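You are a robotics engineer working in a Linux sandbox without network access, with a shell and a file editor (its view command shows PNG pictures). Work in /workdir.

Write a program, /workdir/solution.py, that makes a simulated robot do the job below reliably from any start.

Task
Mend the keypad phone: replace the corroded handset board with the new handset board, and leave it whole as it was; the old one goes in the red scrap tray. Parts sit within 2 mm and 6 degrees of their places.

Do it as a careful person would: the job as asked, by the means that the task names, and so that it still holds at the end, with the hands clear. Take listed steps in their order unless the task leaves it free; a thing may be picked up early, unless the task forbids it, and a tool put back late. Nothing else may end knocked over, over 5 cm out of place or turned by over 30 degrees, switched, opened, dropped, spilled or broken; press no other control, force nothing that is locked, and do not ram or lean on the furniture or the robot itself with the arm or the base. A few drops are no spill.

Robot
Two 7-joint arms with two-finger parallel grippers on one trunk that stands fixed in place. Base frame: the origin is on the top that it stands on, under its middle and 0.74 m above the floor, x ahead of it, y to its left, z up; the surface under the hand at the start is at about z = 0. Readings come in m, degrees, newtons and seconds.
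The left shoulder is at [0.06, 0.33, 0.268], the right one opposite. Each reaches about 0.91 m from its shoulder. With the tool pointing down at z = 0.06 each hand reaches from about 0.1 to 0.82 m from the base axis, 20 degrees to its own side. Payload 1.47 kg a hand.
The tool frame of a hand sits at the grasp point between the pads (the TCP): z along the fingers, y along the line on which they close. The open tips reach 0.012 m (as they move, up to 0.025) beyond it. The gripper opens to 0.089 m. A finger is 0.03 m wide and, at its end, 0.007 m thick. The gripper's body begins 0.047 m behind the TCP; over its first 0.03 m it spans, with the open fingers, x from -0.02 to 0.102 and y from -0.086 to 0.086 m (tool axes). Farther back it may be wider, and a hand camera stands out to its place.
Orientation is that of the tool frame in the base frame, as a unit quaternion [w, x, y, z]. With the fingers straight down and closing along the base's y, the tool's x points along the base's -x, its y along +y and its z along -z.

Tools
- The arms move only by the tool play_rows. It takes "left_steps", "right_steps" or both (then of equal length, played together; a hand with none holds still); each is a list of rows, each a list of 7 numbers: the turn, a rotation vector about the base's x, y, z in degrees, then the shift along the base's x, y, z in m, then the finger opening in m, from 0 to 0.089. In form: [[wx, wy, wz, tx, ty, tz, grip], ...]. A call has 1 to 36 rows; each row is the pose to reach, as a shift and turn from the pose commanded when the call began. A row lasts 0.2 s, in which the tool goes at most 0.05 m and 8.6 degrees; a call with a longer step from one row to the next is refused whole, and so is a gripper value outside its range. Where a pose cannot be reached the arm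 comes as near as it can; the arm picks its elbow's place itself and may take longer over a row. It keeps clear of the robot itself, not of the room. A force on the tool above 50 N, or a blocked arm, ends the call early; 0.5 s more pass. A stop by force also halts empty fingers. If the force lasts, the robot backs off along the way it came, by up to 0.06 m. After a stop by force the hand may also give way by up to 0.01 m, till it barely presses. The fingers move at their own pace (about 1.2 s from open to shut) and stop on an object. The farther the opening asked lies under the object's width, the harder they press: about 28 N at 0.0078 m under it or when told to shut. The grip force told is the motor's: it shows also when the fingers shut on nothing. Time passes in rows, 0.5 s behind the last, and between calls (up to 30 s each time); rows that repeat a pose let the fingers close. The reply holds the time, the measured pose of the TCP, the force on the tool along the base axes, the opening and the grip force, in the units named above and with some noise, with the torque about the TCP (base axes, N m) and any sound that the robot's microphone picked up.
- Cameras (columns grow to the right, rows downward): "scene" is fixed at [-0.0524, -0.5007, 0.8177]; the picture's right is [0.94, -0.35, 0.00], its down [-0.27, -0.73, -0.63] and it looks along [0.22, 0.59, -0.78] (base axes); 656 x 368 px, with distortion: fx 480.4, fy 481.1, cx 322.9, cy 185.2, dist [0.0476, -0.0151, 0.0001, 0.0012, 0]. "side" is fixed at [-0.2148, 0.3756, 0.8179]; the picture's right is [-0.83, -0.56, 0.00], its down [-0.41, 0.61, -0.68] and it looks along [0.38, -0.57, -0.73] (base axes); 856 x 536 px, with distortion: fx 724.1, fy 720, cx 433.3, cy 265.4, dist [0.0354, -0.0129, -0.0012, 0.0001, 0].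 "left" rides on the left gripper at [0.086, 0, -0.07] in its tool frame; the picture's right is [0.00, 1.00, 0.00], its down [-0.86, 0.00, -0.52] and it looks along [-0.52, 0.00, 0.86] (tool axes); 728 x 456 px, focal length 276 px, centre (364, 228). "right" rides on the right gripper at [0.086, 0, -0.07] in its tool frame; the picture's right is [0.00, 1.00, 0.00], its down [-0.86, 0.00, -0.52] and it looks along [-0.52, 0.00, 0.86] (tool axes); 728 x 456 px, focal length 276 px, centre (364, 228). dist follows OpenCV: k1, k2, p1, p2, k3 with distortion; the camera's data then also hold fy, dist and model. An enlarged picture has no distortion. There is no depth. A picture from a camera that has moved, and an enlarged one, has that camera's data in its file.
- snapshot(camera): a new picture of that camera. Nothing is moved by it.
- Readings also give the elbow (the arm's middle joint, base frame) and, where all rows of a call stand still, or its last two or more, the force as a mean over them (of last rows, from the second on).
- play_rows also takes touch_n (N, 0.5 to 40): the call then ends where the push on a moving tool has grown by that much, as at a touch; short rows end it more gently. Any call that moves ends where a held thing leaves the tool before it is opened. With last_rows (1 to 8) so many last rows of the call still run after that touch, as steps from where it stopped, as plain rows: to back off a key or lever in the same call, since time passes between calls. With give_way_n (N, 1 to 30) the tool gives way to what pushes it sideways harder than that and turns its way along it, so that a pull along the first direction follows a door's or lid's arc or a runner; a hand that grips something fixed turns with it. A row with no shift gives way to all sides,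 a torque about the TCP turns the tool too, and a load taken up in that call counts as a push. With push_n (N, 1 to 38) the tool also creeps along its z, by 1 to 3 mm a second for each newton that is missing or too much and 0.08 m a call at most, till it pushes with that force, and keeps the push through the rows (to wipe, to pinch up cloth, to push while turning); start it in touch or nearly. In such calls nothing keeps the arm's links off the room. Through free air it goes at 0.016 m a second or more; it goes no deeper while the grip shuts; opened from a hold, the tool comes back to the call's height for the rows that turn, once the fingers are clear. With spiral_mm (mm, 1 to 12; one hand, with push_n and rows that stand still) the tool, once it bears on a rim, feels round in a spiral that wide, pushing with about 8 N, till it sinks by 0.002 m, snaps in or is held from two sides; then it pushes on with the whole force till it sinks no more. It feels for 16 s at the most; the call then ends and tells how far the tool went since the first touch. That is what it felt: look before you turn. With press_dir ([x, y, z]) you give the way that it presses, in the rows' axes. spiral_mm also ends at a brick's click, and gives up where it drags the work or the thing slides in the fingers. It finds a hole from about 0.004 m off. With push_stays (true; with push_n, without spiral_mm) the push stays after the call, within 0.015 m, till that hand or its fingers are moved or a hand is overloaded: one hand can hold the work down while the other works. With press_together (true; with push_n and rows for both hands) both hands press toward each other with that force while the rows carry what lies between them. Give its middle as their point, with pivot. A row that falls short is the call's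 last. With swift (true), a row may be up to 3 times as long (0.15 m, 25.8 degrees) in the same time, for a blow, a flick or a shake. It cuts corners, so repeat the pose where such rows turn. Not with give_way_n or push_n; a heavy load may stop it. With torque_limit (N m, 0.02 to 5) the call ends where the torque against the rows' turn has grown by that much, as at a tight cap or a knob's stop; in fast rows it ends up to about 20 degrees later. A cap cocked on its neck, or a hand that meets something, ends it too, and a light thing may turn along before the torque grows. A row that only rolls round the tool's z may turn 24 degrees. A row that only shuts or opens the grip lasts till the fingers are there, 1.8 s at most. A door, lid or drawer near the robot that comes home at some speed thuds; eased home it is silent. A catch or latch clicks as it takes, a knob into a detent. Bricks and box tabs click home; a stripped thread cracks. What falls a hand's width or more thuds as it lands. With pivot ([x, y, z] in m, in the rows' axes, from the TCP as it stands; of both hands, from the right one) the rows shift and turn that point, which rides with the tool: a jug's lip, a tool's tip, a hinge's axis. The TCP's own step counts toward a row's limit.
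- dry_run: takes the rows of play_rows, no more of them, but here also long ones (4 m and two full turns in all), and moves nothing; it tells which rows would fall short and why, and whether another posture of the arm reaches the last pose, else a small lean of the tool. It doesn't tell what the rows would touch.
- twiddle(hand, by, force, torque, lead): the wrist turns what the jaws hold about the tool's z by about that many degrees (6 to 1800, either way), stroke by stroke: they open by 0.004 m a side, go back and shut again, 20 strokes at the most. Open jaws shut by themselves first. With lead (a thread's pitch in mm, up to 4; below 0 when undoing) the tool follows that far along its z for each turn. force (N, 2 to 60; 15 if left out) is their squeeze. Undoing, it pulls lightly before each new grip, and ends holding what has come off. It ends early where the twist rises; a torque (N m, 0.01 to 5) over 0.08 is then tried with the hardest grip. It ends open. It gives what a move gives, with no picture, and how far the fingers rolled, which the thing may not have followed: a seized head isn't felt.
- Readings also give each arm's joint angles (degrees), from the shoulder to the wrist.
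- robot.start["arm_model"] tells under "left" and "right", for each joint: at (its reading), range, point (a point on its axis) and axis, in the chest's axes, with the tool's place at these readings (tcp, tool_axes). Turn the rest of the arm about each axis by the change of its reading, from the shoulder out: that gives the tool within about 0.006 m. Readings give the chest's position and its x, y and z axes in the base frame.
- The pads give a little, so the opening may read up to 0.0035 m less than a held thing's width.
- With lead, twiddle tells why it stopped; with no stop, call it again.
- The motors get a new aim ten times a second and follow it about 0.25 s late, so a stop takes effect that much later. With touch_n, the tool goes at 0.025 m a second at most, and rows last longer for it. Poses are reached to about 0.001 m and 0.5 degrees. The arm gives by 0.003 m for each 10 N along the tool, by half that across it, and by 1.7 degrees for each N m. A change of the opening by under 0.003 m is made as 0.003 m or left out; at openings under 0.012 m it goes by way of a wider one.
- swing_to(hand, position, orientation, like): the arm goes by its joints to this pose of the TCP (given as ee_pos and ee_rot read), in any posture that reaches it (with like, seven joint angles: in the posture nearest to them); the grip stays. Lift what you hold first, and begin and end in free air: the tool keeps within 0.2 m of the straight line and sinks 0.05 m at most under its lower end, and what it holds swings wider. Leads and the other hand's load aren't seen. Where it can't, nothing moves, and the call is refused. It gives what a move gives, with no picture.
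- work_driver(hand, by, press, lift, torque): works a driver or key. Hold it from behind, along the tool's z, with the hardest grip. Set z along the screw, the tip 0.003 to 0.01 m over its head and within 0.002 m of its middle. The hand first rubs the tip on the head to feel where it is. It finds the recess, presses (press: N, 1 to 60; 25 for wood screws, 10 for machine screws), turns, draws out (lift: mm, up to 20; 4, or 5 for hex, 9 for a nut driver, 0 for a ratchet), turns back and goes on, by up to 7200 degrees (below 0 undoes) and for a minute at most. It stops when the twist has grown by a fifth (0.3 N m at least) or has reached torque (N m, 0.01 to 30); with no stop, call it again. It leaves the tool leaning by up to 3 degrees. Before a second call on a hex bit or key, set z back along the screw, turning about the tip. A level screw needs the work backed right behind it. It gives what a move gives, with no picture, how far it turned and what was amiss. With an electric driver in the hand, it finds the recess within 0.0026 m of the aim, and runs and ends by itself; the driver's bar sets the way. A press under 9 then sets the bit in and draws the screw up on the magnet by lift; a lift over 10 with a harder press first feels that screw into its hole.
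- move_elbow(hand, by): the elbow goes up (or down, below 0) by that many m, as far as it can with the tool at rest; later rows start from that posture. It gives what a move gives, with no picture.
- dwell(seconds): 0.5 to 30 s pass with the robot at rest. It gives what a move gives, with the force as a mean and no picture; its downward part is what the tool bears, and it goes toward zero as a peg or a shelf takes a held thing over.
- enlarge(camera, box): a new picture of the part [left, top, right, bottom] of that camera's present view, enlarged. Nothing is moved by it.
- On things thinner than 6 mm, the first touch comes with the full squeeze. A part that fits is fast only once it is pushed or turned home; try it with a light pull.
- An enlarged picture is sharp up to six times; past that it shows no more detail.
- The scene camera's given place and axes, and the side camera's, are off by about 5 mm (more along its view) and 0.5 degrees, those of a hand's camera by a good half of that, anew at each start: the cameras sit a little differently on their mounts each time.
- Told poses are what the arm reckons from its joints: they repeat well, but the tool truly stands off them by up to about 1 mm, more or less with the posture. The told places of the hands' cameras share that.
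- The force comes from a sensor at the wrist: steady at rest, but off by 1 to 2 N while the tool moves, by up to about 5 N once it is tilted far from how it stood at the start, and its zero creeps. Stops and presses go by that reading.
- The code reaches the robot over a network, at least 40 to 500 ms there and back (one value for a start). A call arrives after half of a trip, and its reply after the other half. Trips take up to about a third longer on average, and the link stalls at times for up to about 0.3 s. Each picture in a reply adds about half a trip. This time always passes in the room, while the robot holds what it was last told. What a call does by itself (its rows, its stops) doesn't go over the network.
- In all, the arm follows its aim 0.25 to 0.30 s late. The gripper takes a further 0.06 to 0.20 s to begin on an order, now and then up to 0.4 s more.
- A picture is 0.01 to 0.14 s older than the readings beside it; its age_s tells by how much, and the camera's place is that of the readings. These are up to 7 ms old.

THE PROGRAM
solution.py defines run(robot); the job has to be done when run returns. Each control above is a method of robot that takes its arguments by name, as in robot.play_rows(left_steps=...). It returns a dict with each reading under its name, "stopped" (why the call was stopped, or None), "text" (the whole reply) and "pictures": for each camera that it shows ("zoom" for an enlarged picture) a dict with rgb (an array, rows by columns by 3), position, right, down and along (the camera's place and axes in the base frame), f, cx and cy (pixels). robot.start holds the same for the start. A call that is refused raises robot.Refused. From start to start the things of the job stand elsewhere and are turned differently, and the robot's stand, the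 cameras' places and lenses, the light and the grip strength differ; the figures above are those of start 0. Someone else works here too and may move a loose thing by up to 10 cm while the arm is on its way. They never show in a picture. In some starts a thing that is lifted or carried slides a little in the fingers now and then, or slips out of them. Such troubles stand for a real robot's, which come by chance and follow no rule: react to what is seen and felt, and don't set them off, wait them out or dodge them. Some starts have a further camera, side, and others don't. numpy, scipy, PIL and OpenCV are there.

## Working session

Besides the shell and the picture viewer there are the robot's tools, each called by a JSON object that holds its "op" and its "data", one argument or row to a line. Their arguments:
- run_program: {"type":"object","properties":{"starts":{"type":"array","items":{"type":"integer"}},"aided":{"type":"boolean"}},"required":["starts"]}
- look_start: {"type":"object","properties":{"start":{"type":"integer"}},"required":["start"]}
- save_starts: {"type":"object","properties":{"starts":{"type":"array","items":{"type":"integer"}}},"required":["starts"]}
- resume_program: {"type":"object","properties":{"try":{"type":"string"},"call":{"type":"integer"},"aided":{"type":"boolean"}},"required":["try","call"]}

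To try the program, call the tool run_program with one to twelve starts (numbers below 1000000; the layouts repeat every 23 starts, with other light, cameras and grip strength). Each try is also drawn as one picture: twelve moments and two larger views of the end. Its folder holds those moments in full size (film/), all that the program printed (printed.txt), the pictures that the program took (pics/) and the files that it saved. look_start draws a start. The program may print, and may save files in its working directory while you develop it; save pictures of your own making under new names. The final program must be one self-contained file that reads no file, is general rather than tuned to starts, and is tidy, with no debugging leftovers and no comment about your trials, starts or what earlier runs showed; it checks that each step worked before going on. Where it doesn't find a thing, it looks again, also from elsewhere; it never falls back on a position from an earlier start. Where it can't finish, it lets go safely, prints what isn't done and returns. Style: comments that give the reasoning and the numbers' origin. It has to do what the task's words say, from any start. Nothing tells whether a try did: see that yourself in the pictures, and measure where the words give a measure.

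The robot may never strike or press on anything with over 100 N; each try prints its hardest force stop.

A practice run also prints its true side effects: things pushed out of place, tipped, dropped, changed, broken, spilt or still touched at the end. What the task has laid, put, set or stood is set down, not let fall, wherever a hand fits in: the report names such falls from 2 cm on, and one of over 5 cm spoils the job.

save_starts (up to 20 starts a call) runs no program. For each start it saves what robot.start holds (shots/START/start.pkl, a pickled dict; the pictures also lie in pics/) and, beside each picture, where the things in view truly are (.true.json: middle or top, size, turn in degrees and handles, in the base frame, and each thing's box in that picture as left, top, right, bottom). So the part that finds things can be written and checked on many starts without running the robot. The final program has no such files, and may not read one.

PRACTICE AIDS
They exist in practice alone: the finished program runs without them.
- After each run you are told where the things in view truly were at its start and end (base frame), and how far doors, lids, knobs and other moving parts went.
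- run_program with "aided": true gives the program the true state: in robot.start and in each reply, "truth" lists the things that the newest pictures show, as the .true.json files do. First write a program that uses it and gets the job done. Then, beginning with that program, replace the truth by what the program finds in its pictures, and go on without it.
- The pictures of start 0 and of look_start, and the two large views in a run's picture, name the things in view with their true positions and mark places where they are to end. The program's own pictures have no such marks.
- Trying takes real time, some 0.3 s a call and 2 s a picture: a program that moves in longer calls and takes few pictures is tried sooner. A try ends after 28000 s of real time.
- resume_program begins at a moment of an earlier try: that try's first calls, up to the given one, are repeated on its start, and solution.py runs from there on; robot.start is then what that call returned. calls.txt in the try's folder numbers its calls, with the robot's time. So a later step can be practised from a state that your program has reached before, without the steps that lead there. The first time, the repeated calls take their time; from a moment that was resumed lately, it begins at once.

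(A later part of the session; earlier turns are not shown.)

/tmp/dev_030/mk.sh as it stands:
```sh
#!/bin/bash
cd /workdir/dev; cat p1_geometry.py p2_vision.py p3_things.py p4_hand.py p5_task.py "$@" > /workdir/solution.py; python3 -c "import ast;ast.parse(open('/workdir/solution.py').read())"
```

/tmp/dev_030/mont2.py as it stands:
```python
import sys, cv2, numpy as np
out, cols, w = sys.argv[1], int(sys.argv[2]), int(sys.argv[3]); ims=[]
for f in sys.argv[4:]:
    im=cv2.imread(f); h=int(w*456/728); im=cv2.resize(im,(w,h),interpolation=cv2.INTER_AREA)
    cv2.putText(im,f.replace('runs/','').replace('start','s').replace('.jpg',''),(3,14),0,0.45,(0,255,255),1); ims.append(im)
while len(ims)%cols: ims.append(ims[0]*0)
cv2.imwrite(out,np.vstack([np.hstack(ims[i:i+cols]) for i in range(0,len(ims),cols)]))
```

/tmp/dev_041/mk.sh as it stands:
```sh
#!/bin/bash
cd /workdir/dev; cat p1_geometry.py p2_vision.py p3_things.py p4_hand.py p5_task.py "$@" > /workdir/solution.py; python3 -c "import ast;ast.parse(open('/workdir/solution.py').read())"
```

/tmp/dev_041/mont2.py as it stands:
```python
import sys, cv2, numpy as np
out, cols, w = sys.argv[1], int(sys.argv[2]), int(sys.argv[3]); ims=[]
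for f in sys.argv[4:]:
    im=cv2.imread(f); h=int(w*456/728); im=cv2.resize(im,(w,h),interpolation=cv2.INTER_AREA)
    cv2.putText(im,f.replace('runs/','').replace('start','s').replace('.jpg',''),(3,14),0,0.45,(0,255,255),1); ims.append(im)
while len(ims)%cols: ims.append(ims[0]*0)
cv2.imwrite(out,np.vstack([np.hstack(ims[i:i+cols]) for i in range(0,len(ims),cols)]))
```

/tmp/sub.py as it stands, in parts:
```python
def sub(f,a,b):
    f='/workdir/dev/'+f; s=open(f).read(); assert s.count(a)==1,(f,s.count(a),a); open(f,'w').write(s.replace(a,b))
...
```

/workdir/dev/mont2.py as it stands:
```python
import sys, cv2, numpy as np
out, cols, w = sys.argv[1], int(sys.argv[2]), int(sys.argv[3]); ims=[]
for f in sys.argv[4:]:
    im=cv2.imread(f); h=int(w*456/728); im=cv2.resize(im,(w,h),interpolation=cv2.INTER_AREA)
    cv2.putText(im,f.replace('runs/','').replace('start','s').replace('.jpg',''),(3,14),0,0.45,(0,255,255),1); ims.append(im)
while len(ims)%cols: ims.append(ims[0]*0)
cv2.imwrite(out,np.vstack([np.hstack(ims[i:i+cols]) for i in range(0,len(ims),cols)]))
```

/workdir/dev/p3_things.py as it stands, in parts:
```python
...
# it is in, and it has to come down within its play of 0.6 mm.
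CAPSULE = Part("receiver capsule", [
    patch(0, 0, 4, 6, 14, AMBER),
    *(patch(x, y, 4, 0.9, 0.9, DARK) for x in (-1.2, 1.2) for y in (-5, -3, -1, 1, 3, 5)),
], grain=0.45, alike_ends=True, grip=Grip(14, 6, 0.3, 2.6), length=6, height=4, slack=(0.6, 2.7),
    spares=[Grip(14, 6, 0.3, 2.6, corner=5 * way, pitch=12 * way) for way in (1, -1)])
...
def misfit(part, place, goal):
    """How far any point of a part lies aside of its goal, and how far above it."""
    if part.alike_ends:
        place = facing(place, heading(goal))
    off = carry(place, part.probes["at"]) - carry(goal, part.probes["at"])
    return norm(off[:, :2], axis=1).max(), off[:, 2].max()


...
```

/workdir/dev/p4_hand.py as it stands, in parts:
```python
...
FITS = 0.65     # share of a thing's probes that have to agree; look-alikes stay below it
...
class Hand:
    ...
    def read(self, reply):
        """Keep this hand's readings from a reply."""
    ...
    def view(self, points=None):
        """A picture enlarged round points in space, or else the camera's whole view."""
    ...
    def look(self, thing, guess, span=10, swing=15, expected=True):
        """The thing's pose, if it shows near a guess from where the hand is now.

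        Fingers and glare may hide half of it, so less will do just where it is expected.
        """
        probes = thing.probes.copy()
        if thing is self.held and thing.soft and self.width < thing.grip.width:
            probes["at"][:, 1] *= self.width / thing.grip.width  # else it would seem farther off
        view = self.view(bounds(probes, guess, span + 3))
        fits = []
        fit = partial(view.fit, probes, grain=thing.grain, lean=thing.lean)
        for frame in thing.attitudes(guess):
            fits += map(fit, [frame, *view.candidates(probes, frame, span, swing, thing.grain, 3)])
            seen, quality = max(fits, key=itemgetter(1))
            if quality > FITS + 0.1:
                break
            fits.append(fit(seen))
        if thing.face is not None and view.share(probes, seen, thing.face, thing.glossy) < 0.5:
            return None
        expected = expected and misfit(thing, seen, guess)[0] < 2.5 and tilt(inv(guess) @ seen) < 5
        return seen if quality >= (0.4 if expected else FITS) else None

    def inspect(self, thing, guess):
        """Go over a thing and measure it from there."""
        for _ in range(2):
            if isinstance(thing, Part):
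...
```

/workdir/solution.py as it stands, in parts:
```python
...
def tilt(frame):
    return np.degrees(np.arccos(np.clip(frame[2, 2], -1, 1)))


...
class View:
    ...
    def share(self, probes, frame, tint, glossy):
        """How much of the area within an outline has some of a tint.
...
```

View /tmp/ends.png

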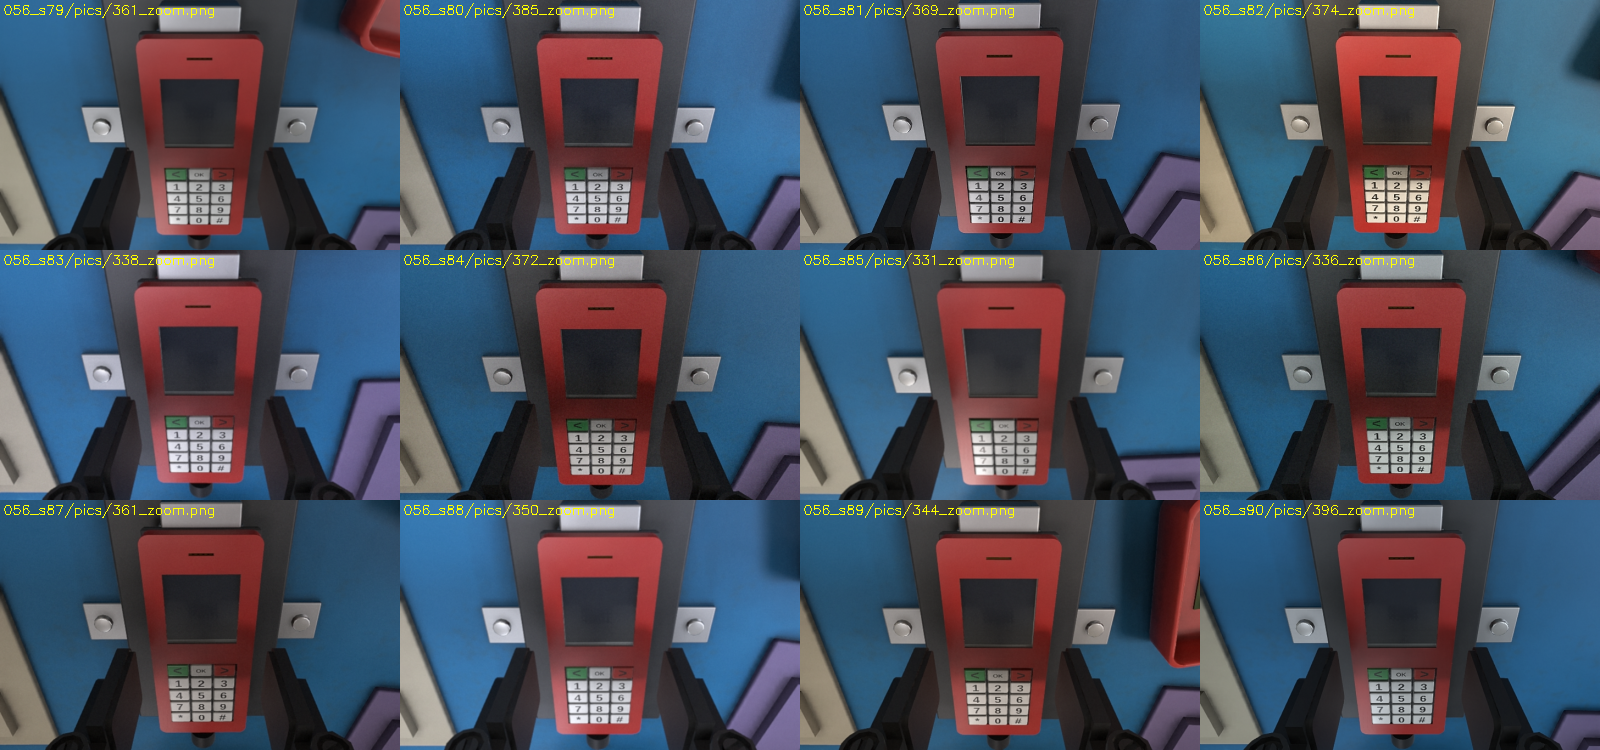

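```bash
cd /workdir; P=runs/056_start81/pics; python3 dev/mont2.py /tmp/m81.png 3 420 $P/{202,206,225}_zoom.png; for s in 206 130; do f=runs/055_start$s/log.txt; N=$(grep -n "does not go into" $f | head -1 | cut -d: -f1); M=$(head -$N $f | grep -n "> seat" | tail -1 | cut -d: -f1); echo "== $s"; sed -n "$((M-3)),$((N+14))p" $f | grep -v "> settle\|> lower" | awk '/^ *#/ && !/stopped in/ {next} {print}' | sed 's/ stopped in row.*/ T/; s/ J \[.*//; s/^ *//; s/receiver //' | cut -c1-100 | paste -sd' ' | sed 's/ look/\nlook/g; s/misfit/m/g'; done
```

```text
== 206
m 0.79 1.58
look v194 capsule (206.05 185.57 41.22|-0.63 -0.27 -4.56) q 0.91 4 grip (0.22 -1.98 24.31|0.63 0.09 4.91) > seat (239.74 -0.11 26.73|0.05 0.00 0.00)  > bring_over (239.74 -0.11 26.73|0.05 0.00 0.00)  m 0.84 0.09
look v196 capsule (239.66 0.49 41.62|0.39 -0.21 -0.59) q 0.95 4 grip (0.25 -2.12 24.31|0.19 0.12 5.40) m 0.55 -0.28
look v201 capsule (240.06 0.40 32.69|0.41 -0.32 -0.20) q 0.96 4 grip (0.26 -2.17 24.28|-0.04 0.27 5.57) m 0.64 -0.01 #202 t429 r (239.90 -2.30 54.40|0.34 -0.02 5.39) F [0.4, 0.5, 0.0] w14.0 27.6 T m 0.11 3.42 m 0.39 -0.23
look v204 capsule (239.96 -0.08 35.67|0.08 -0.20 0.25) q 0.95 4 grip (0.26 -2.08 24.26|0.09 0.31 5.31) m 0.72 -0.17
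look v207 capsule (240.18 0.28 32.87|0.06 -0.06 0.35) q 0.91 4 grip (0.22 -2.04 24.25|0.10 0.22 5.23) m 0.57 0.19 #208 t438 r (240.00 -2.30 54.50|0.24 0.22 5.50) F [-0.1, 0.3, 0.6] w14.0 28.4 T m 0.07 3.56 m 0.12 -0.04
look v210 capsule (239.89 -0.04 36.00|0.09 0.21 0.02) q 0.93 4 grip (0.17 -2.02 24.19|0.08 0.30 5.20) m 0.57 -0.01
look v213 capsule (240.37 0.11 32.59|-0.25 0.15 0.18) q 0.95 4 grip (0.26 -2.00 24.25|0.09 0.38 5.12) m 0.71 -0.12 m 0.42 0.09
look v217 capsule (239.62 -0.01 32.33|0.29 -0.10 -0.01) q 0.93 4 grip (0.23 -2.02 24.22|0.02 0.39 5.20) m 0.19 -0.39 #218 t453 r (239.90 -2.20 54.50|0.02 0.46 5.04) F [-0.1, 0.3, -0.1] w14.0 27.9 T m 0.16 3.57 m 0.34 -0.04
look v220 capsule (239.76 0.03 35.94|-0.02 0.02 0.00) q 0.91 4 grip (0.24 -2.01 24.26|0.01 0.30 5.16) PRINT Trying again: the capsule does not go into its seat. > let_go  #221 t459 r (240.10 -1.80 54.30|0.02 0.46 5.16) F [0.0, 0.2, -0.2] w14.0 27.6 T > release  > find capsule  m 0.90 -3.24
look v225 capsule (239.40 -0.37 26.74|1.90 -0.77 -0.07) q 1.0 4 m 0.67 0.06 > find display  m 0.38 0.04
== 130
m 0.57 1.33
look v199 capsule (206.66 185.00 41.31|-0.96 -0.33 -4.14) q 0.82 4 grip (-0.07 -1.68 24.70|0.56 -0.07 4.23) > seat (239.26 0.46 27.18|-0.10 0.00 0.00)  > bring_over (239.26 0.46 27.18|-0.10 0.00 0.00)  m 0.48 0.26
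look v201 capsule (239.13 0.38 41.18|0.57 0.19 -1.04) q 0.96 4 grip (-0.08 -1.91 24.66|-0.05 -0.02 4.87) m 0.28 0.32
look v204 capsule (239.35 0.69 33.76|0.19 -0.05 0.15) q 0.96 4 grip (-0.03 -1.95 24.69|-0.11 0.03 4.98) m 0.26 0.59 #205 t415 r (239.10 -1.70 54.80|-0.23 0.01 5.04) F [0.3, 0.0, 0.3] w14.0 27.7 T m 0.22 2.94 m 0.30 0.00
look v207 capsule (239.00 0.58 36.01|-0.03 -0.02 0.15) q 0.96 4 grip (-0.07 -1.94 24.65|-0.13 0.02 4.95) m 0.29 0.02
look v211 capsule (239.04 0.70 33.27|-0.04 -0.04 0.41) q 0.96 4 grip (-0.06 -1.91 24.67|-0.12 0.01 4.86) m 0.31 0.14 #212 t425 r (239.30 -1.50 54.80|-0.12 -0.22 4.82) F [0.0, 0.1, 0.4] w14.0 28.1 T m 0.21 2.96 m 0.38 -0.06
look v214 capsule (239.35 0.67 35.45|-0.07 -0.24 0.04) q 0.96 4 grip (0.03 -1.87 24.76|-0.06 0.03 4.77) m 0.22 0.37
look v216 capsule (239.19 0.46 33.61|-0.06 0.19 -0.05) q 0.96 4 grip (0.00 -1.85 24.71|-0.08 0.09 4.71) m 0.06 0.44 #217 t432 r (239.10 -1.80 54.70|-0.22 0.24 4.59) F [0.3, 0.1, 0.4] w14.0 27.7 T m 0.50 2.82 m 0.20 0.08
look v219 capsule (239.28 0.32 35.76|-0.06 0.13 -0.10) q 0.96 4 grip (-0.05 -1.85 24.64|-0.09 0.14 4.73) m 0.44 0.30
look v222 capsule (239.10 1.18 33.56|-0.38 0.04 0.29) q 0.96 4 grip (0.02 -1.81 24.75|-0.05 0.07 4.60) m 0.74 0.41 PRINT Trying again: the capsule does not go into its seat. > let_go  #223 t440 r (238.80 -1.30 54.70|-0.45 0.13 4.93) F [0.3, 0.6, 0.2] w14.0 28.2 T > release  > find capsule  m 0.64 -2.86
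look v227 capsule (239.06 0.06 27.07|-0.46 -0.11 0.07) q 1.0 4 m 0.48 -0.10 > find display  m 0.20 0.01
```

View /tmp/m81.png

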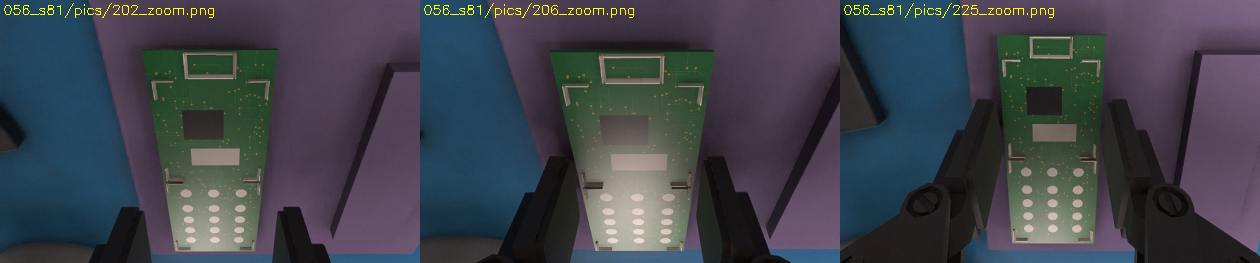

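```bash
cd /workdir/dev; cp ../solution.py /tmp/final_056_verified.py; python3 - <<'E'
exec(open('/tmp/sub.py').read())
sub('p4_hand.py','''        if thing.face is not None and view.share(probes, seen, thing.face, thing.glossy) < 0.5:
            return None
        expected = expected and misfit(thing, seen, guess)[0] < 2.5 and tilt(inv(guess) @ seen) < 5
''','''        expected = expected and misfit(thing, seen, guess)[0] < 2.5 and tilt(inv(guess) @ seen) < 5
        if expected and quality >= FITS:
            return seen  # that is no look-alike, whatever glare does to its colour
        if thing.face is not None and view.share(probes, seen, thing.face, thing.glossy) < 0.5:
            return None
''')
sub('p3_things.py','slack=(0.6, 2.7),','slack=(0.6, 4),')
E
cd ..; dev/mk.sh; diff /tmp/final_056_verified.py solution.py; awk 'length>100' solution.py | wc -l; md5sum solution.py
```

```text
383c383
< ], grain=0.45, alike_ends=True, grip=Grip(14, 6, 0.3, 2.6), length=6, height=4, slack=(0.6, 2.7),
---
> ], grain=0.45, alike_ends=True, grip=Grip(14, 6, 0.3, 2.6), length=6, height=4, slack=(0.6, 4),
661a662,664
>         expected = expected and misfit(thing, seen, guess)[0] < 2.5 and tilt(inv(guess) @ seen) < 5
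>         if expected and quality >= FITS:
>             return seen  # that is no look-alike, whatever glare does to its colour
664d666
<         expected = expected and misfit(thing, seen, guess)[0] < 2.5 and tilt(inv(guess) @ seen) < 5
0
910421c9ee0aa852d514a320706f8fd3  solution.py
```

{"op": "run_program", "data": {
  "starts": [91,92,93,94,95,96,97,98,99,307,308,311],
  "aided": false
}}

```text
start 91: the program ran to its end; ended at 528 s after 304 calls; force stops 0; side effects: none; picture: runs/057_start91/film.png
truly, at the start (base frame, m): new handset board middle [0.079, -0.123, 0.015], turned -93.0 degrees; keypad middle [0.163, 0.0, 0.031], turned -90.0 degrees; small display middle [0.211, 0.0, 0.029], turned -90.0 degrees; front cover middle [0.19, 0.0, 0.029], turned -90.0 degrees; scrap top [0.27, -0.142, 0.006], turned -78.0 degrees; leaflet middle [0.493, 0.037, 0.133], turned -101.0 degrees; red scrap tray middle [0.27, -0.142, 0.015], turned -78.0 degrees; cream cover rest middle [0.185, 0.185, 0.008], turned -90.0 degrees; washer middle [0.247, -0.447, 0.015], turned -90.0 degrees; washer middle [0.247, -0.492, 0.015], turned -90.0 degrees; clamp jaw middle [0.18, -0.451, 0.015], turned -90.0 degrees
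truly, at the end (base frame, m): new handset board middle [0.19, 0.0, 0.027], turned -90.0 degrees; keypad middle [0.163, 0.0, 0.031], turned -90.0 degrees; small display middle [0.212, -0.001, 0.029], turned -90.0 degrees; receiver capsule middle [0.24, 0.0, 0.029], turned -90.0 degrees; front cover middle [0.19, 0.0, 0.029], turned -90.0 degrees; corroded handset board middle [0.27, -0.143, 0.007], turned -168.0 degrees; scrap top [0.269, -0.142, 0.006], turned -78.0 degrees; washer middle [0.247, -0.492, 0.015], turned -90.0 degrees; thumb nut middle [0.247, -0.56, 0.014], turned -90.0 degrees; washer middle [0.247, -0.447, 0.015], turned -90.0 degrees; cleaned circuit board middle [0.185, -0.545, 0.015], turned -90.0 degrees; brown return box right front ear middle [0.271, 0.631, 0.002], turned to -0.0 degrees (shut 90.0, open 0.0); leaflet middle [0.469, -0.74, 0.133], turned -90.0 degrees; clamp jaw middle [0.18, -0.451, 0.015], turned -90.0 degrees; grey clamp rest middle [0.185, -0.515, 0.008], turned -90.0 degrees; mended orange phone middle [0.15, 0.465, 0.008], turned -90.0 degrees
truly, parts that move: brown return box right front ear turns from 90 (shut) to 0 (open) degrees: -0 at the start, -0 to -0 on the way, -0 at the end; brown return box inner wall turns from 90 (shut) to 0 (open) degrees: -0 at the start, -0 to -0 on the way, -0 at the end; brown return box wall top turns from 90 (shut) to 0 (open) degrees: -0 at the start, -0 to -0 on the way, -0 at the end; brown return box front wall turns from 90 (shut) to 0 (open) degrees: -0 at the start, -0 to -0 on the way, -0 at the end; brown return box right side turns from 90 (shut) to 0 (open) degrees: 0 at the start, 0 to 0 on the way, 0 at the end

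start 92: the program ran to its end; ended at 615 s after 369 calls; force stops 0; side effects: none; picture: runs/057_start92/film.png
truly, at the start (base frame, m): new handset board middle [0.108, -0.139, 0.015], turned -98.0 degrees; keypad middle [0.163, 0.0, 0.031], turned -90.0 degrees; small display middle [0.211, 0.0, 0.029], turned -90.0 degrees; front cover middle [0.19, 0.0, 0.029], turned -90.0 degrees; scrap top [0.27, -0.207, 0.006], turned -84.0 degrees; leaflet middle [0.486, 0.122, 0.133], turned -89.0 degrees; washer middle [0.247, -0.447, 0.015], turned -90.0 degrees; red scrap tray middle [0.27, -0.207, 0.015], turned -84.0 degrees; washer middle [0.247, -0.492, 0.015], turned -90.0 degrees; cream cover rest middle [0.185, 0.185, 0.008], turned -90.0 degrees; thumb nut middle [0.247, -0.56, 0.014], turned -90.0 degrees; clamp jaw middle [0.18, -0.451, 0.015], turned -90.0 degrees; grey clamp rest middle [0.185, -0.515, 0.008], turned -90.0 degrees; leaflet middle [0.469, -0.74, 0.133], turned -90.0 degrees; cleaned circuit board middle [0.185, -0.545, 0.015], turned -90.0 degrees; clamp jaw middle [0.12, -0.451, 0.015], turned -90.0 degrees
truly, at the end (base frame, m): new handset board middle [0.19, 0.0, 0.027], turned -90.0 degrees; keypad middle [0.163, 0.0, 0.031], turned -90.0 degrees; small display middle [0.212, 0.0, 0.029], turned -90.0 degrees; receiver capsule middle [0.24, 0.0, 0.029], turned -90.0 degrees; front cover middle [0.19, 0.0, 0.029], turned -90.0 degrees; corroded handset board middle [0.27, -0.207, 0.007], turned -174.0 degrees; scrap top [0.27, -0.207, 0.006], turned -84.0 degrees; washer middle [0.247, -0.492, 0.015], turned -90.0 degrees; thumb nut middle [0.247, -0.56, 0.014], turned -90.0 degrees; washer middle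 [0.247, -0.447, 0.015], turned -90.0 degrees; cleaned circuit board middle [0.185, -0.545, 0.015], turned -90.0 degrees; leaflet middle [0.469, -0.74, 0.133], turned -90.0 degrees; brown return box right front ear middle [0.271, 0.631, 0.002], turned to -0.0 degrees (shut 90.0, open 0.0); clamp jaw middle [0.18, -0.451, 0.015], turned -90.0 degrees; grey clamp rest middle [0.185, -0.515, 0.008], turned -90.0 degrees; mended orange phone middle [0.15, 0.465, 0.008], turned -90.0 degrees
truly, parts that move: brown return box right front ear turns from 90 (shut) to 0 (open) degrees: -0 at the start, -0 to -0 on the way, -0 at the end; brown return box inner wall turns from 90 (shut) to 0 (open) degrees: -0 at the start, -0 to -0 on the way, -0 at the end; brown return box wall top turns from 90 (shut) to 0 (open) degrees: -0 at the start, -0 to -0 on the way, -0 at the end; brown return box front wall turns from 90 (shut) to 0 (open) degrees: -0 at the start, -0 to -0 on the way, -0 at the end; brown return box left front ear turns from 90 (shut) to 0 (open) degrees: -0 at the start, -0 to -0 on the way, -0 at the end
Trying again: the fingers do not get down round the receiver capsule.
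Trying again: the fingers do not get down round the receiver capsule.

start 93: the program ran to its end; ended at 530 s after 300 calls; force stops 0; side effects: none; picture: runs/057_start93/film.png
truly, at the start (base frame, m): new handset board middle [0.102, -0.14, 0.015], turned -89.0 degrees; keypad middle [0.163, 0.0, 0.031], turned -90.0 degrees; small display middle [0.211, 0.0, 0.029], turned -90.0 degrees; front cover middle [0.19, 0.0, 0.029], turned -90.0 degrees; scrap top [0.267, -0.162, 0.006], turned -110.0 degrees; leaflet middle [0.475, -0.034, 0.133], turned -97.0 degrees; red scrap tray middle [0.267, -0.162, 0.015], turned -110.0 degrees; washer middle [0.247, -0.447, 0.015], turned -90.0 degrees; cream cover rest middle [0.185, 0.185, 0.008], turned -90.0 degrees; washer middle [0.247, -0.492, 0.015], turned -90.0 degrees; clamp jaw middle [0.18, -0.451, 0.015], turned -90.0 degrees; purple board rest middle [0.103, -0.178, 0.008], turned -89.0 degrees; thumb nut middle [0.247, -0.56, 0.014], turned -90.0 degrees; grey clamp rest middle [0.185, -0.515, 0.008], turned -90.0 degrees
truly, at the end (base frame, m): new handset board middle [0.19, 0.0, 0.027], turned -90.0 degrees; keypad middle [0.163, 0.0, 0.031], turned -90.0 degrees; small display middle [0.212, 0.0, 0.029], turned -90.0 degrees; receiver capsule middle [0.239, 0.0, 0.029], turned -91.0 degrees; front cover middle [0.19, 0.0, 0.029], turned -90.0 degrees; corroded handset board middle [0.267, -0.163, 0.007], turned 160.0 degrees; scrap top [0.267, -0.163, 0.006], turned -110.0 degrees; washer middle [0.247, -0.492, 0.015], turned -90.0 degrees; thumb nut middle [0.247, -0.56, 0.014], turned -90.0 degrees; washer middle [0.247, -0.447, 0.015], turned -90.0 degrees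; cleaned circuit board middle [0.185, -0.545, 0.015], turned -90.0 degrees; leaflet middle [0.469, -0.74, 0.133], turned -90.0 degrees; brown return box right front ear middle [0.271, 0.631, 0.002], turned to -0.0 degrees (shut 90.0, open 0.0); clamp jaw middle [0.18, -0.451, 0.015], turned -90.0 degrees; grey clamp rest middle [0.185, -0.515, 0.008], turned -90.0 degrees; mended orange phone middle [0.15, 0.465, 0.008], turned -90.0 degrees
truly, parts that move: brown return box right front ear turns from 90 (shut) to 0 (open) degrees: -0 at the start, -0 to -0 on the way, -0 at the end; brown return box inner wall turns from 90 (shut) to 0 (open) degrees: -0 at the start, -0 to -0 on the way, -0 at the end; brown return box wall top turns from 90 (shut) to 0 (open) degrees: -0 at the start, -0 to -0 on the way, -0 at the end; brown return box front wall turns from 90 (shut) to 0 (open) degrees: -0 at the start, -0 to -0 on the way, -0 at the end; brown return box right side turns from 90 (shut) to 0 (open) degrees: 0 at the start, 0 to 0 on the way, 0 at the end

start 94: the program ran to its end; ended at 497 s after 296 calls; force stops 0; side effects: none; picture: runs/057_start94/film.png
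truly, at the start (base frame, m): new handset board middle [0.055, -0.126, 0.015], turned -69.0 degrees; keypad middle [0.163, 0.0, 0.031], turned -90.0 degrees; small display middle [0.211, 0.0, 0.029], turned -90.0 degrees; front cover middle [0.19, 0.0, 0.029], turned -90.0 degrees; scrap top [0.273, -0.203, 0.006], turned -111.0 degrees; leaflet middle [0.501, -0.071, 0.133], turned -93.0 degrees; cream cover rest middle [0.185, 0.185, 0.008], turned -90.0 degrees; red scrap tray middle [0.273, -0.203, 0.015], turned -111.0 degrees; washer middle [0.247, -0.447, 0.015], turned -90.0 degrees; washer middle [0.247, -0.492, 0.015], turned -90.0 degrees; clamp jaw middle [0.18, -0.451, 0.015], turned -90.0 degrees
truly, at the end (base frame, m): new handset board middle [0.19, 0.0, 0.027], turned -90.0 degrees; keypad middle [0.163, 0.0, 0.031], turned -90.0 degrees; small display middle [0.212, 0.0, 0.029], turned -90.0 degrees; receiver capsule middle [0.239, 0.0, 0.029], turned -90.0 degrees; front cover middle [0.19, 0.0, 0.029], turned -90.0 degrees; corroded handset board middle [0.273, -0.204, 0.007], turned 159.0 degrees; scrap top [0.273, -0.203, 0.006], turned -111.0 degrees; washer middle [0.247, -0.492, 0.015], turned -90.0 degrees; thumb nut middle [0.247, -0.56, 0.014], turned -90.0 degrees; washer middle [0.247, -0.447, 0.015], turned -90.0 degrees; cleaned circuit board middle [0.185, -0.545, 0.015], turned -90.0 degrees; leaflet middle [0.469, -0.74, 0.133], turned -90.0 degrees; brown return box right front ear middle [0.271, 0.631, 0.002], turned to -0.0 degrees (shut 90.0, open 0.0); clamp jaw middle [0.18, -0.451, 0.015], turned -90.0 degrees; grey clamp rest middle [0.185, -0.515, 0.008], turned -90.0 degrees; mended orange phone middle [0.15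, 0.465, 0.008], turned -90.0 degrees
truly, parts that move: brown return box right front ear turns from 90 (shut) to 0 (open) degrees: -0 at the start, -0 to -0 on the way, -0 at the end; brown return box inner wall turns from 90 (shut) to 0 (open) degrees: -0 at the start, -0 to -0 on the way, -0 at the end; brown return box wall top turns from 90 (shut) to 0 (open) degrees: -0 at the start, -0 to -0 on the way, -0 at the end; brown return box front wall turns from 90 (shut) to 0 (open) degrees: -0 at the start, -0 to -0 on the way, -0 at the end; brown return box left front ear turns from 90 (shut) to 0 (open) degrees: -0 at the start, -0 to -0 on the way, -0 at the end

start 95: the program ran to its end; ended at 583 s after 342 calls; force stops 0; side effects: none; picture: runs/057_start95/film.png
truly, at the start (base frame, m): new handset board middle [0.095, -0.132, 0.015], turned -100.0 degrees; keypad middle [0.163, 0.0, 0.031], turned -90.0 degrees; small display middle [0.211, 0.0, 0.029], turned -90.0 degrees; front cover middle [0.19, 0.0, 0.029], turned -90.0 degrees; scrap top [0.258, -0.142, 0.006], turned -64.0 degrees; leaflet middle [0.486, 0.099, 0.133], turned -88.0 degrees; cream cover rest middle [0.185, 0.185, 0.008], turned -90.0 degrees; red scrap tray middle [0.258, -0.142, 0.015], turned -64.0 degrees; washer middle [0.247, -0.447, 0.015], turned -90.0 degrees; washer middle [0.247, -0.492, 0.015], turned -90.0 degrees; clamp jaw middle [0.18, -0.451, 0.015], turned -90.0 degrees
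truly, at the end (base frame, m): new handset board middle [0.19, 0.0, 0.027], turned -90.0 degrees; keypad middle [0.163, 0.0, 0.031], turned -90.0 degrees; small display middle [0.212, 0.0, 0.029], turned -90.0 degrees; receiver capsule middle [0.239, -0.001, 0.029], turned -90.0 degrees; front cover middle [0.19, 0.0, 0.029], turned -90.0 degrees; corroded handset board middle [0.258, -0.142, 0.007], turned -154.0 degrees; scrap top [0.258, -0.142, 0.006], turned -64.0 degrees; washer middle [0.247, -0.492, 0.015], turned -90.0 degrees; thumb nut middle [0.247, -0.56, 0.014], turned -90.0 degrees; washer middle [0.247, -0.447, 0.015], turned -90.0 degrees; cleaned circuit board middle [0.185, -0.545, 0.015], turned -90.0 degrees; leaflet middle [0.469, -0.74, 0.133], turned -90.0 degrees; brown return box right front ear middle [0.271, 0.631, 0.002], turned to -0.0 degrees (shut 90.0, open 0.0); clamp jaw middle [0.18, -0.451, 0.015], turned -90.0 degrees; grey clamp rest middle [0.185, -0.515, 0.008], turned -90.0 degrees; mended orange phone middle [0.15, 0.465, 0.008], turned -90.0 degrees
truly, parts that move: brown return box right front ear turns from 90 (shut) to 0 (open) degrees: -0 at the start, -0 to -0 on the way, -0 at the end; brown return box inner wall turns from 90 (shut) to 0 (open) degrees: -0 at the start, -0 to -0 on the way, -0 at the end; brown return box wall top turns from 90 (shut) to 0 (open) degrees: -0 at the start, -0 to -0 on the way, -0 at the end; brown return box front wall turns from 90 (shut) to 0 (open) degrees: -0 at the start, -0 to -0 on the way, -0 at the end; brown return box right side turns from 90 (shut) to 0 (open) degrees: 0 at the start, 0 to 0 on the way, 0 at the end

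start 96: the program ran to its end; ended at 523 s after 316 calls; force stops 0; side effects: none; picture: runs/057_start96/film.png
truly, at the start (base frame, m): new handset board middle [0.114, -0.145, 0.015], turned -90.0 degrees; keypad middle [0.163, 0.0, 0.031], turned -90.0 degrees; small display middle [0.211, 0.0, 0.029], turned -90.0 degrees; front cover middle [0.19, 0.0, 0.029], turned -90.0 degrees; scrap top [0.261, -0.216, 0.006], turned -89.0 degrees; leaflet middle [0.501, 0.066, 0.133], turned -82.0 degrees; red scrap tray middle [0.261, -0.216, 0.015], turned -89.0 degrees; cream cover rest middle [0.185, 0.185, 0.008], turned -90.0 degrees; purple board rest middle [0.114, -0.183, 0.008], turned -90.0 degrees; clamp jaw middle [0.18, -0.451, 0.015], turned -90.0 degrees
truly, at the end (base frame, m): new handset board middle [0.19, 0.0, 0.027], turned -90.0 degrees; keypad middle [0.163, 0.0, 0.031], turned -90.0 degrees; small display middle [0.212, 0.0, 0.029], turned -90.0 degrees; receiver capsule middle [0.24, 0.0, 0.029], turned -90.0 degrees; front cover middle [0.19, 0.0, 0.029], turned -90.0 degrees; corroded handset board middle [0.261, -0.217, 0.007], turned -179.0 degrees; scrap top [0.261, -0.216, 0.006], turned -89.0 degrees; washer middle [0.247, -0.492, 0.015], turned -90.0 degrees; thumb nut middle [0.247, -0.56, 0.014], turned -90.0 degrees; washer middle [0.247, -0.447, 0.015], turned -90.0 degrees; cleaned circuit board middle [0.185, -0.545, 0.015], turned -90.0 degrees; leaflet middle [0.469, -0.74, 0.133], turned -90.0 degrees; clamp jaw middle [0.18, -0.451, 0.015], turned -90.0 degrees; grey clamp rest middle [0.185, -0.515, 0.008], turned -90.0 degrees; mended orange phone middle [0.15, 0.465, 0.008], turned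 -90.0 degrees; copper heat sink middle [0.12, -0.555, 0.012], turned -90.0 degrees
truly, parts that move: brown return box left front ear turns from 90 (shut) to 0 (open) degrees: -0 at the start, -0 to -0 on the way, -0 at the end
Trying again: the keypad slipped out of the fingers.

start 97: the program ran to its end; ended at 606 s after 312 calls; force stops 0; side effects: none; picture: runs/057_start97/film.png
truly, at the start (base frame, m): new handset board middle [0.066, -0.115, 0.015], turned -103.0 degrees; keypad middle [0.163, 0.0, 0.031], turned -90.0 degrees; small display middle [0.211, 0.0, 0.029], turned -90.0 degrees; front cover middle [0.19, 0.0, 0.029], turned -90.0 degrees; scrap top [0.216, -0.211, 0.006], turned -102.0 degrees; leaflet middle [0.478, 0.096, 0.133], turned -88.0 degrees; washer middle [0.247, -0.447, 0.015], turned -90.0 degrees; red scrap tray middle [0.216, -0.211, 0.015], turned -102.0 degrees; washer middle [0.247, -0.492, 0.015], turned -90.0 degrees; clamp jaw middle [0.18, -0.451, 0.015], turned -90.0 degrees; cream cover rest middle [0.185, 0.185, 0.008], turned -90.0 degrees; thumb nut middle [0.247, -0.56, 0.014], turned -90.0 degrees; grey clamp rest middle [0.185, -0.515, 0.008], turned -90.0 degrees; clamp jaw middle [0.12, -0.451, 0.015], turned -90.0 degrees; cleaned circuit board middle [0.185, -0.545, 0.015], turned -90.0 degrees
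truly, at the end (base frame, m): new handset board middle [0.19, 0.0, 0.027], turned -90.0 degrees; keypad middle [0.163, 0.0, 0.031], turned -90.0 degrees; small display middle [0.212, 0.0, 0.029], turned -90.0 degrees; receiver capsule middle [0.239, 0.0, 0.029], turned -90.0 degrees; front cover middle [0.19, 0.0, 0.029], turned -90.0 degrees; corroded handset board middle [0.216, -0.211, 0.007], turned 168.0 degrees; scrap top [0.216, -0.211, 0.006], turned -102.0 degrees; washer middle [0.247, -0.492, 0.015], turned -90.0 degrees; thumb nut middle [0.247, -0.56, 0.014], turned -90.0 degrees; washer middle [0.247, -0.447, 0.015], turned -90.0 degrees; cleaned circuit board middle [0.185, -0.545, 0.015], turned -90.0 degrees; leaflet middle [0.469, -0.74, 0.133], turned -90.0 degrees; brown return box right front ear middle [0.271, 0.631, 0.002], turned to -0.0 degrees (shut 90.0, open 0.0); clamp jaw middle [0.18, -0.451, 0.015], turned -90.0 degrees; grey clamp rest middle [0.185, -0.515, 0.008], turned -90.0 degrees; mended orange phone middle [0.15, 0.465, 0.008], turned -90.0 degrees
truly, parts that move: brown return box right front ear turns from 90 (shut) to 0 (open) degrees: -0 at the start, -0 to -0 on the way, -0 at the end; brown return box inner wall turns from 90 (shut) to 0 (open) degrees: -0 at the start, -0 to -0 on the way, -0 at the end; brown return box front wall turns from 90 (shut) to 0 (open) degrees: -0 at the start, -0 to -0 on the way, -0 at the end; brown return box right side turns from 90 (shut) to 0 (open) degrees: 0 at the start, 0 to 0 on the way, 0 at the end; brown return box left front ear turns from 90 (shut) to 0 (open) degrees: -0 at the start, -0 to -0 on the way, -0 at the end

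start 98: the program ran to its end; ended at 729 s after 341 calls; force stops 0; side effects: none; picture: runs/057_start98/film.png
truly, at the start (base frame, m): new handset board middle [0.099, -0.148, 0.015], turned -85.0 degrees; keypad middle [0.163, 0.0, 0.031], turned -90.0 degrees; small display middle [0.211, 0.0, 0.029], turned -90.0 degrees; front cover middle [0.19, 0.0, 0.029], turned -90.0 degrees; scrap top [0.3, -0.17, 0.006], turned -111.0 degrees; leaflet middle [0.496, -0.033, 0.133], turned -91.0 degrees; red scrap tray middle [0.3, -0.17, 0.015], turned -111.0 degrees; cream cover rest middle [0.185, 0.185, 0.008], turned -90.0 degrees; purple board rest middle [0.102, -0.186, 0.008], turned -85.0 degrees; clamp jaw middle [0.18, -0.451, 0.015], turned -90.0 degrees
truly, at the end (base frame, m): new handset board middle [0.19, 0.0, 0.027], turned -90.0 degrees; keypad middle [0.163, 0.0, 0.031], turned -90.0 degrees; small display middle [0.212, 0.0, 0.029], turned -90.0 degrees; receiver capsule middle [0.239, 0.0, 0.029], turned -90.0 degrees; front cover middle [0.19, 0.0, 0.029], turned -90.0 degrees; corroded handset board middle [0.3, -0.17, 0.007], turned 159.0 degrees; scrap top [0.3, -0.17, 0.006], turned -111.0 degrees; washer middle [0.247, -0.492, 0.015], turned -90.0 degrees; thumb nut middle [0.247, -0.56, 0.014], turned -90.0 degrees; washer middle [0.247, -0.447, 0.015], turned -90.0 degrees; cleaned circuit board middle [0.185, -0.545, 0.015], turned -90.0 degrees; leaflet middle [0.469, -0.74, 0.133], turned -90.0 degrees; clamp jaw middle [0.18, -0.451, 0.015], turned -90.0 degrees; grey clamp rest middle [0.185, -0.515, 0.008], turned -90.0 degrees; mended orange phone middle [0.15, 0.465, 0.008], turned -90.0 degrees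; copper heat sink middle [0.12, -0.555, 0.012], turned -90.0 degrees
Trying again: the front cover slipped out of the fingers.

start 99: the program ran to its end; ended at 683 s after 368 calls; force stops 0; side effects: none; picture: runs/057_start99/film.png
truly, at the start (base frame, m): new handset board middle [0.092, -0.113, 0.015], turned -100.0 degrees; keypad middle [0.163, 0.0, 0.031], turned -90.0 degrees; small display middle [0.211, 0.0, 0.029], turned -90.0 degrees; front cover middle [0.19, 0.0, 0.029], turned -90.0 degrees; scrap top [0.256, -0.219, 0.006], turned -93.0 degrees; leaflet middle [0.484, 0.052, 0.133], turned -96.0 degrees; red scrap tray middle [0.256, -0.219, 0.015], turned -93.0 degrees; cream cover rest middle [0.185, 0.185, 0.008], turned -90.0 degrees; washer middle [0.247, -0.447, 0.015], turned -90.0 degrees; purple board rest middle [0.085, -0.151, 0.008], turned -100.0 degrees; clamp jaw middle [0.18, -0.451, 0.015], turned -90.0 degrees; washer middle [0.247, -0.492, 0.015], turned -90.0 degrees
truly, at the end (base frame, m): new handset board middle [0.19, 0.0, 0.027], turned -90.0 degrees; keypad middle [0.163, 0.0, 0.031], turned -90.0 degrees; small display middle [0.212, 0.0, 0.029], turned -90.0 degrees; receiver capsule middle [0.239, -0.001, 0.029], turned -90.0 degrees; front cover middle [0.19, 0.0, 0.029], turned -90.0 degrees; corroded handset board middle [0.256, -0.22, 0.007], turned 176.0 degrees; scrap top [0.256, -0.22, 0.006], turned -93.0 degrees; washer middle [0.247, -0.492, 0.015], turned -90.0 degrees; thumb nut middle [0.247, -0.56, 0.014], turned -90.0 degrees; washer middle [0.247, -0.447, 0.015], turned -90.0 degrees; cleaned circuit board middle [0.185, -0.545, 0.015], turned -90.0 degrees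; leaflet middle [0.469, -0.74, 0.133], turned -90.0 degrees; brown return box right front ear middle [0.271, 0.631, 0.002], turned to -0.0 degrees (shut 90.0, open 0.0); clamp jaw middle [0.18, -0.451, 0.015], turned -90.0 degrees; grey clamp rest middle [0.185, -0.515, 0.008], turned -90.0 degrees; mended orange phone middle [0.15, 0.465, 0.008], turned -90.0 degrees
truly, parts that move: brown return box right front ear turns from 90 (shut) to 0 (open) degrees: -0 at the start, -0 to -0 on the way, -0 at the end; brown return box inner wall turns from 90 (shut) to 0 (open) degrees: -0 at the start, -0 to -0 on the way, -0 at the end; brown return box wall top turns from 90 (shut) to 0 (open) degrees: -0 at the start, -0 to -0 on the way, -0 at the end; brown return box front wall turns from 90 (shut) to 0 (open) degrees: -0 at the start, -0 to -0 on the way, -0 at the end; brown return box right side turns from 90 (shut) to 0 (open) degrees: 0 at the start, 0 to 0 on the way, 0 at the end; brown return box left front ear turns from 90 (shut) to 0 (open) degrees: -0 at the start, -0 to -0 on the way, -0 at the end
Trying again: the front cover slipped out of the fingers.
Trying another grip: the right hand was stopped: stopped in row 3 (right hand): the held thing left the tool; the commanded pose is now the measured one.
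Trying again: the front cover has moved.
Trying another grip: the fingers do not get down round the front cover.

start 307: the program ran to its end; ended at 498 s after 301 calls; force stops 0; side effects: none; picture: runs/057_start307/film.png
truly, at the start (base frame, m): new handset board middle [0.086, -0.101, 0.015], turned -89.0 degrees; keypad middle [0.163, 0.0, 0.031], turned -90.0 degrees; small display middle [0.211, 0.0, 0.029], turned -90.0 degrees; front cover middle [0.19, 0.0, 0.029], turned -90.0 degrees; scrap top [0.245, -0.216, 0.006], turned -83.0 degrees; leaflet middle [0.501, -0.09, 0.133], turned -91.0 degrees; red scrap tray middle [0.245, -0.216, 0.015], turned -83.0 degrees; washer middle [0.247, -0.447, 0.015], turned -90.0 degrees; cream cover rest middle [0.185, 0.185, 0.008], turned -90.0 degrees; washer middle [0.247, -0.492, 0.015], turned -90.0 degrees; clamp jaw middle [0.18, -0.451, 0.015], turned -90.0 degrees; clamp jaw middle [0.12, -0.451, 0.015], turned -90.0 degrees; thumb nut middle [0.247, -0.56, 0.014], turned -90.0 degrees; grey clamp rest middle [0.185, -0.515, 0.008], turned -90.0 degrees
truly, at the end (base frame, m): new handset board middle [0.19, 0.0, 0.027], turned -90.0 degrees; keypad middle [0.163, 0.0, 0.031], turned -90.0 degrees; small display middle [0.212, 0.0, 0.029], turned -90.0 degrees; receiver capsule middle [0.239, 0.0, 0.029], turned -90.0 degrees; front cover middle [0.19, 0.0, 0.029], turned -90.0 degrees; corroded handset board middle [0.245, -0.217, 0.007], turned -173.0 degrees; scrap top [0.245, -0.216, 0.006], turned -83.0 degrees; washer middle [0.247, -0.492, 0.015], turned -90.0 degrees; thumb nut middle [0.247, -0.56, 0.014], turned -90.0 degrees; washer middle [0.247,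 -0.447, 0.015], turned -90.0 degrees; cleaned circuit board middle [0.185, -0.545, 0.015], turned -90.0 degrees; leaflet middle [0.469, -0.74, 0.133], turned -90.0 degrees; clamp jaw middle [0.18, -0.451, 0.015], turned -90.0 degrees; grey clamp rest middle [0.185, -0.515, 0.008], turned -90.0 degrees; brown return box inner wall middle [0.15, 0.577, 0.002], turned to -0.0 degrees (shut 90.0, open 0.0); copper heat sink middle [0.12, -0.555, 0.012], turned -90.0 degrees
truly, parts that move: brown return box inner wall turns from 90 (shut) to 0 (open) degrees: -0 at the start, -0 to -0 on the way, -0 at the end; brown return box wall top turns from 90 (shut) to 0 (open) degrees: -0 at the start, -0 to -0 on the way, -0 at the end; brown return box front wall turns from 90 (shut) to 0 (open) degrees: -0 at the start, -0 to -0 on the way, -0 at the end; brown return box left front ear turns from 90 (shut) to 0 (open) degrees: -0 at the start, -0 to -0 on the way, -0 at the end

start 308: the program ran to its end; ended at 626 s after 307 calls; force stops 0; side effects: none; picture: runs/057_start308/film.png
truly, at the start (base frame, m): new handset board middle [0.074, -0.14, 0.015], turned -101.0 degrees; keypad middle [0.163, 0.0, 0.031], turned -90.0 degrees; small display middle [0.211, 0.0, 0.029], turned -90.0 degrees; front cover middle [0.19, 0.0, 0.029], turned -90.0 degrees; scrap top [0.243, -0.193, 0.006], turned -89.0 degrees; leaflet middle [0.502, 0.047, 0.133], turned -96.0 degrees; red scrap tray middle [0.243, -0.193, 0.015], turned -89.0 degrees; washer middle [0.247, -0.492, 0.015], turned -90.0 degrees; thumb nut middle [0.247, -0.56, 0.014], turned -90.0 degrees; grey clamp rest middle [0.185, -0.515, 0.008], turned -90.0 degrees;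 cream cover rest middle [0.185, 0.185, 0.008], turned -90.0 degrees; cleaned circuit board middle [0.185, -0.545, 0.015], turned -90.0 degrees
truly, at the end (base frame, m): new handset board middle [0.19, 0.0, 0.027], turned -90.0 degrees; keypad middle [0.163, 0.0, 0.031], turned -90.0 degrees; small display middle [0.212, 0.0, 0.029], turned -90.0 degrees; receiver capsule middle [0.239, 0.0, 0.029], turned -90.0 degrees; front cover middle [0.19, 0.0, 0.029], turned -90.0 degrees; corroded handset board middle [0.243, -0.194, 0.007], turned -179.0 degrees; scrap top [0.243, -0.194, 0.006], turned -89.0 degrees; washer middle [0.247, -0.492, 0.015], turned -90.0 degrees; thumb nut middle [0.247, -0.56, 0.014], turned -90.0 degrees; washer middle [0.247, -0.447, 0.015], turned -90.0 degrees; cleaned circuit board middle [0.185, -0.545, 0.015], turned -90.0 degrees; leaflet middle [0.469, -0.74, 0.133], turned -90.0 degrees; clamp jaw middle [0.18, -0.451, 0.015], turned -90.0 degrees; grey clamp rest middle [0.185, -0.515, 0.008], turned -90.0 degrees; mended orange phone middle [0.15, 0.465, 0.008], turned -90.0 degrees; brown return box inner wall middle [0.15, 0.577, 0.002], turned to -0.0 degrees (shut 90.0, open 0.0)
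truly, parts that move: brown return box inner wall turns from 90 (shut) to 0 (open) degrees: -0 at the start, -0 to -0 on the way, -0 at the end

start 311: the program ran to its end; ended at 651 s after 322 calls; force stops 0; side effects: none; picture: runs/057_start311/film.png
truly, at the start (base frame, m): new handset board middle [0.092, -0.117, 0.015], turned -102.0 degrees; keypad middle [0.163, 0.0, 0.031], turned -90.0 degrees; small display middle [0.211, 0.0, 0.029], turned -90.0 degrees; front cover middle [0.19, 0.0, 0.029], turned -90.0 degrees; scrap top [0.245, -0.2, 0.006], turned -79.0 degrees; leaflet middle [0.463, -0.102, 0.133], turned -85.0 degrees; red scrap tray middle [0.245, -0.2, 0.015], turned -79.0 degrees; washer middle [0.247, -0.447, 0.015], turned -90.0 degrees; cream cover rest middle [0.185, 0.185, 0.008], turned -90.0 degrees; washer middle [0.247, -0.492, 0.015], turned -90.0 degrees
truly, at the end (base frame, m): new handset board middle [0.19, 0.0, 0.027], turned -90.0 degrees; keypad middle [0.156, 0.043, 0.013], turned 91.0 degrees; small display middle [0.211, 0.0, 0.029], turned -90.0 degrees; front cover middle [0.216, 0.239, 0.01], turned -90.0 degrees; corroded handset board middle [0.246, -0.201, 0.007], turned -169.0 degrees; scrap top [0.245, -0.2, 0.006], turned -79.0 degrees; washer middle [0.247, -0.492, 0.015], turned -90.0 degrees; thumb nut middle [0.247, -0.56, 0.014], turned -90.0 degrees; washer middle [0.247, -0.447, 0.015], turned -90.0 degrees; cleaned circuit board middle [0.185, -0.545, 0.015], turned -90.0 degrees; leaflet middle [0.469, -0.74, 0.133], turned -90.0 degrees; brown return box right front ear middle [0.271, 0.631, 0.002], turned to -0.0 degrees (shut 90.0, open 0.0); clamp jaw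 middle [0.18, -0.451, 0.015], turned -90.0 degrees; grey clamp rest middle [0.185, -0.515, 0.008], turned -90.0 degrees; mended orange phone middle [0.15, 0.465, 0.008], turned -90.0 degrees; brown return box inner wall middle [0.15, 0.577, 0.002], turned to -0.0 degrees (shut 90.0, open 0.0)
truly, parts that move: brown return box right front ear turns from 90 (shut) to 0 (open) degrees: -0 at the start, -0 to -0 on the way, -0 at the end; brown return box inner wall turns from 90 (shut) to 0 (open) degrees: -0 at the start, -0 to -0 on the way, -0 at the end; brown return box wall top turns from 90 (shut) to 0 (open) degrees: -0 at the start, -0 to -0 on the way, -0 at the end; brown return box front wall turns from 90 (shut) to 0 (open) degrees: -0 at the start, -0 to -0 on the way, -0 at the end; brown return box right side turns from 90 (shut) to 0 (open) degrees: 0 at the start, 0 to 0 on the way, 0 at the end; brown return box left front ear turns from 90 (shut) to 0 (open) degrees: -0 at the start, -0 to -0 on the way, -0 at the end
Trying again: the keypad slipped out of the fingers.
Stopped: the keypad is nowhere to be seen. Not done: put back the keypad; click the front cover on.
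```

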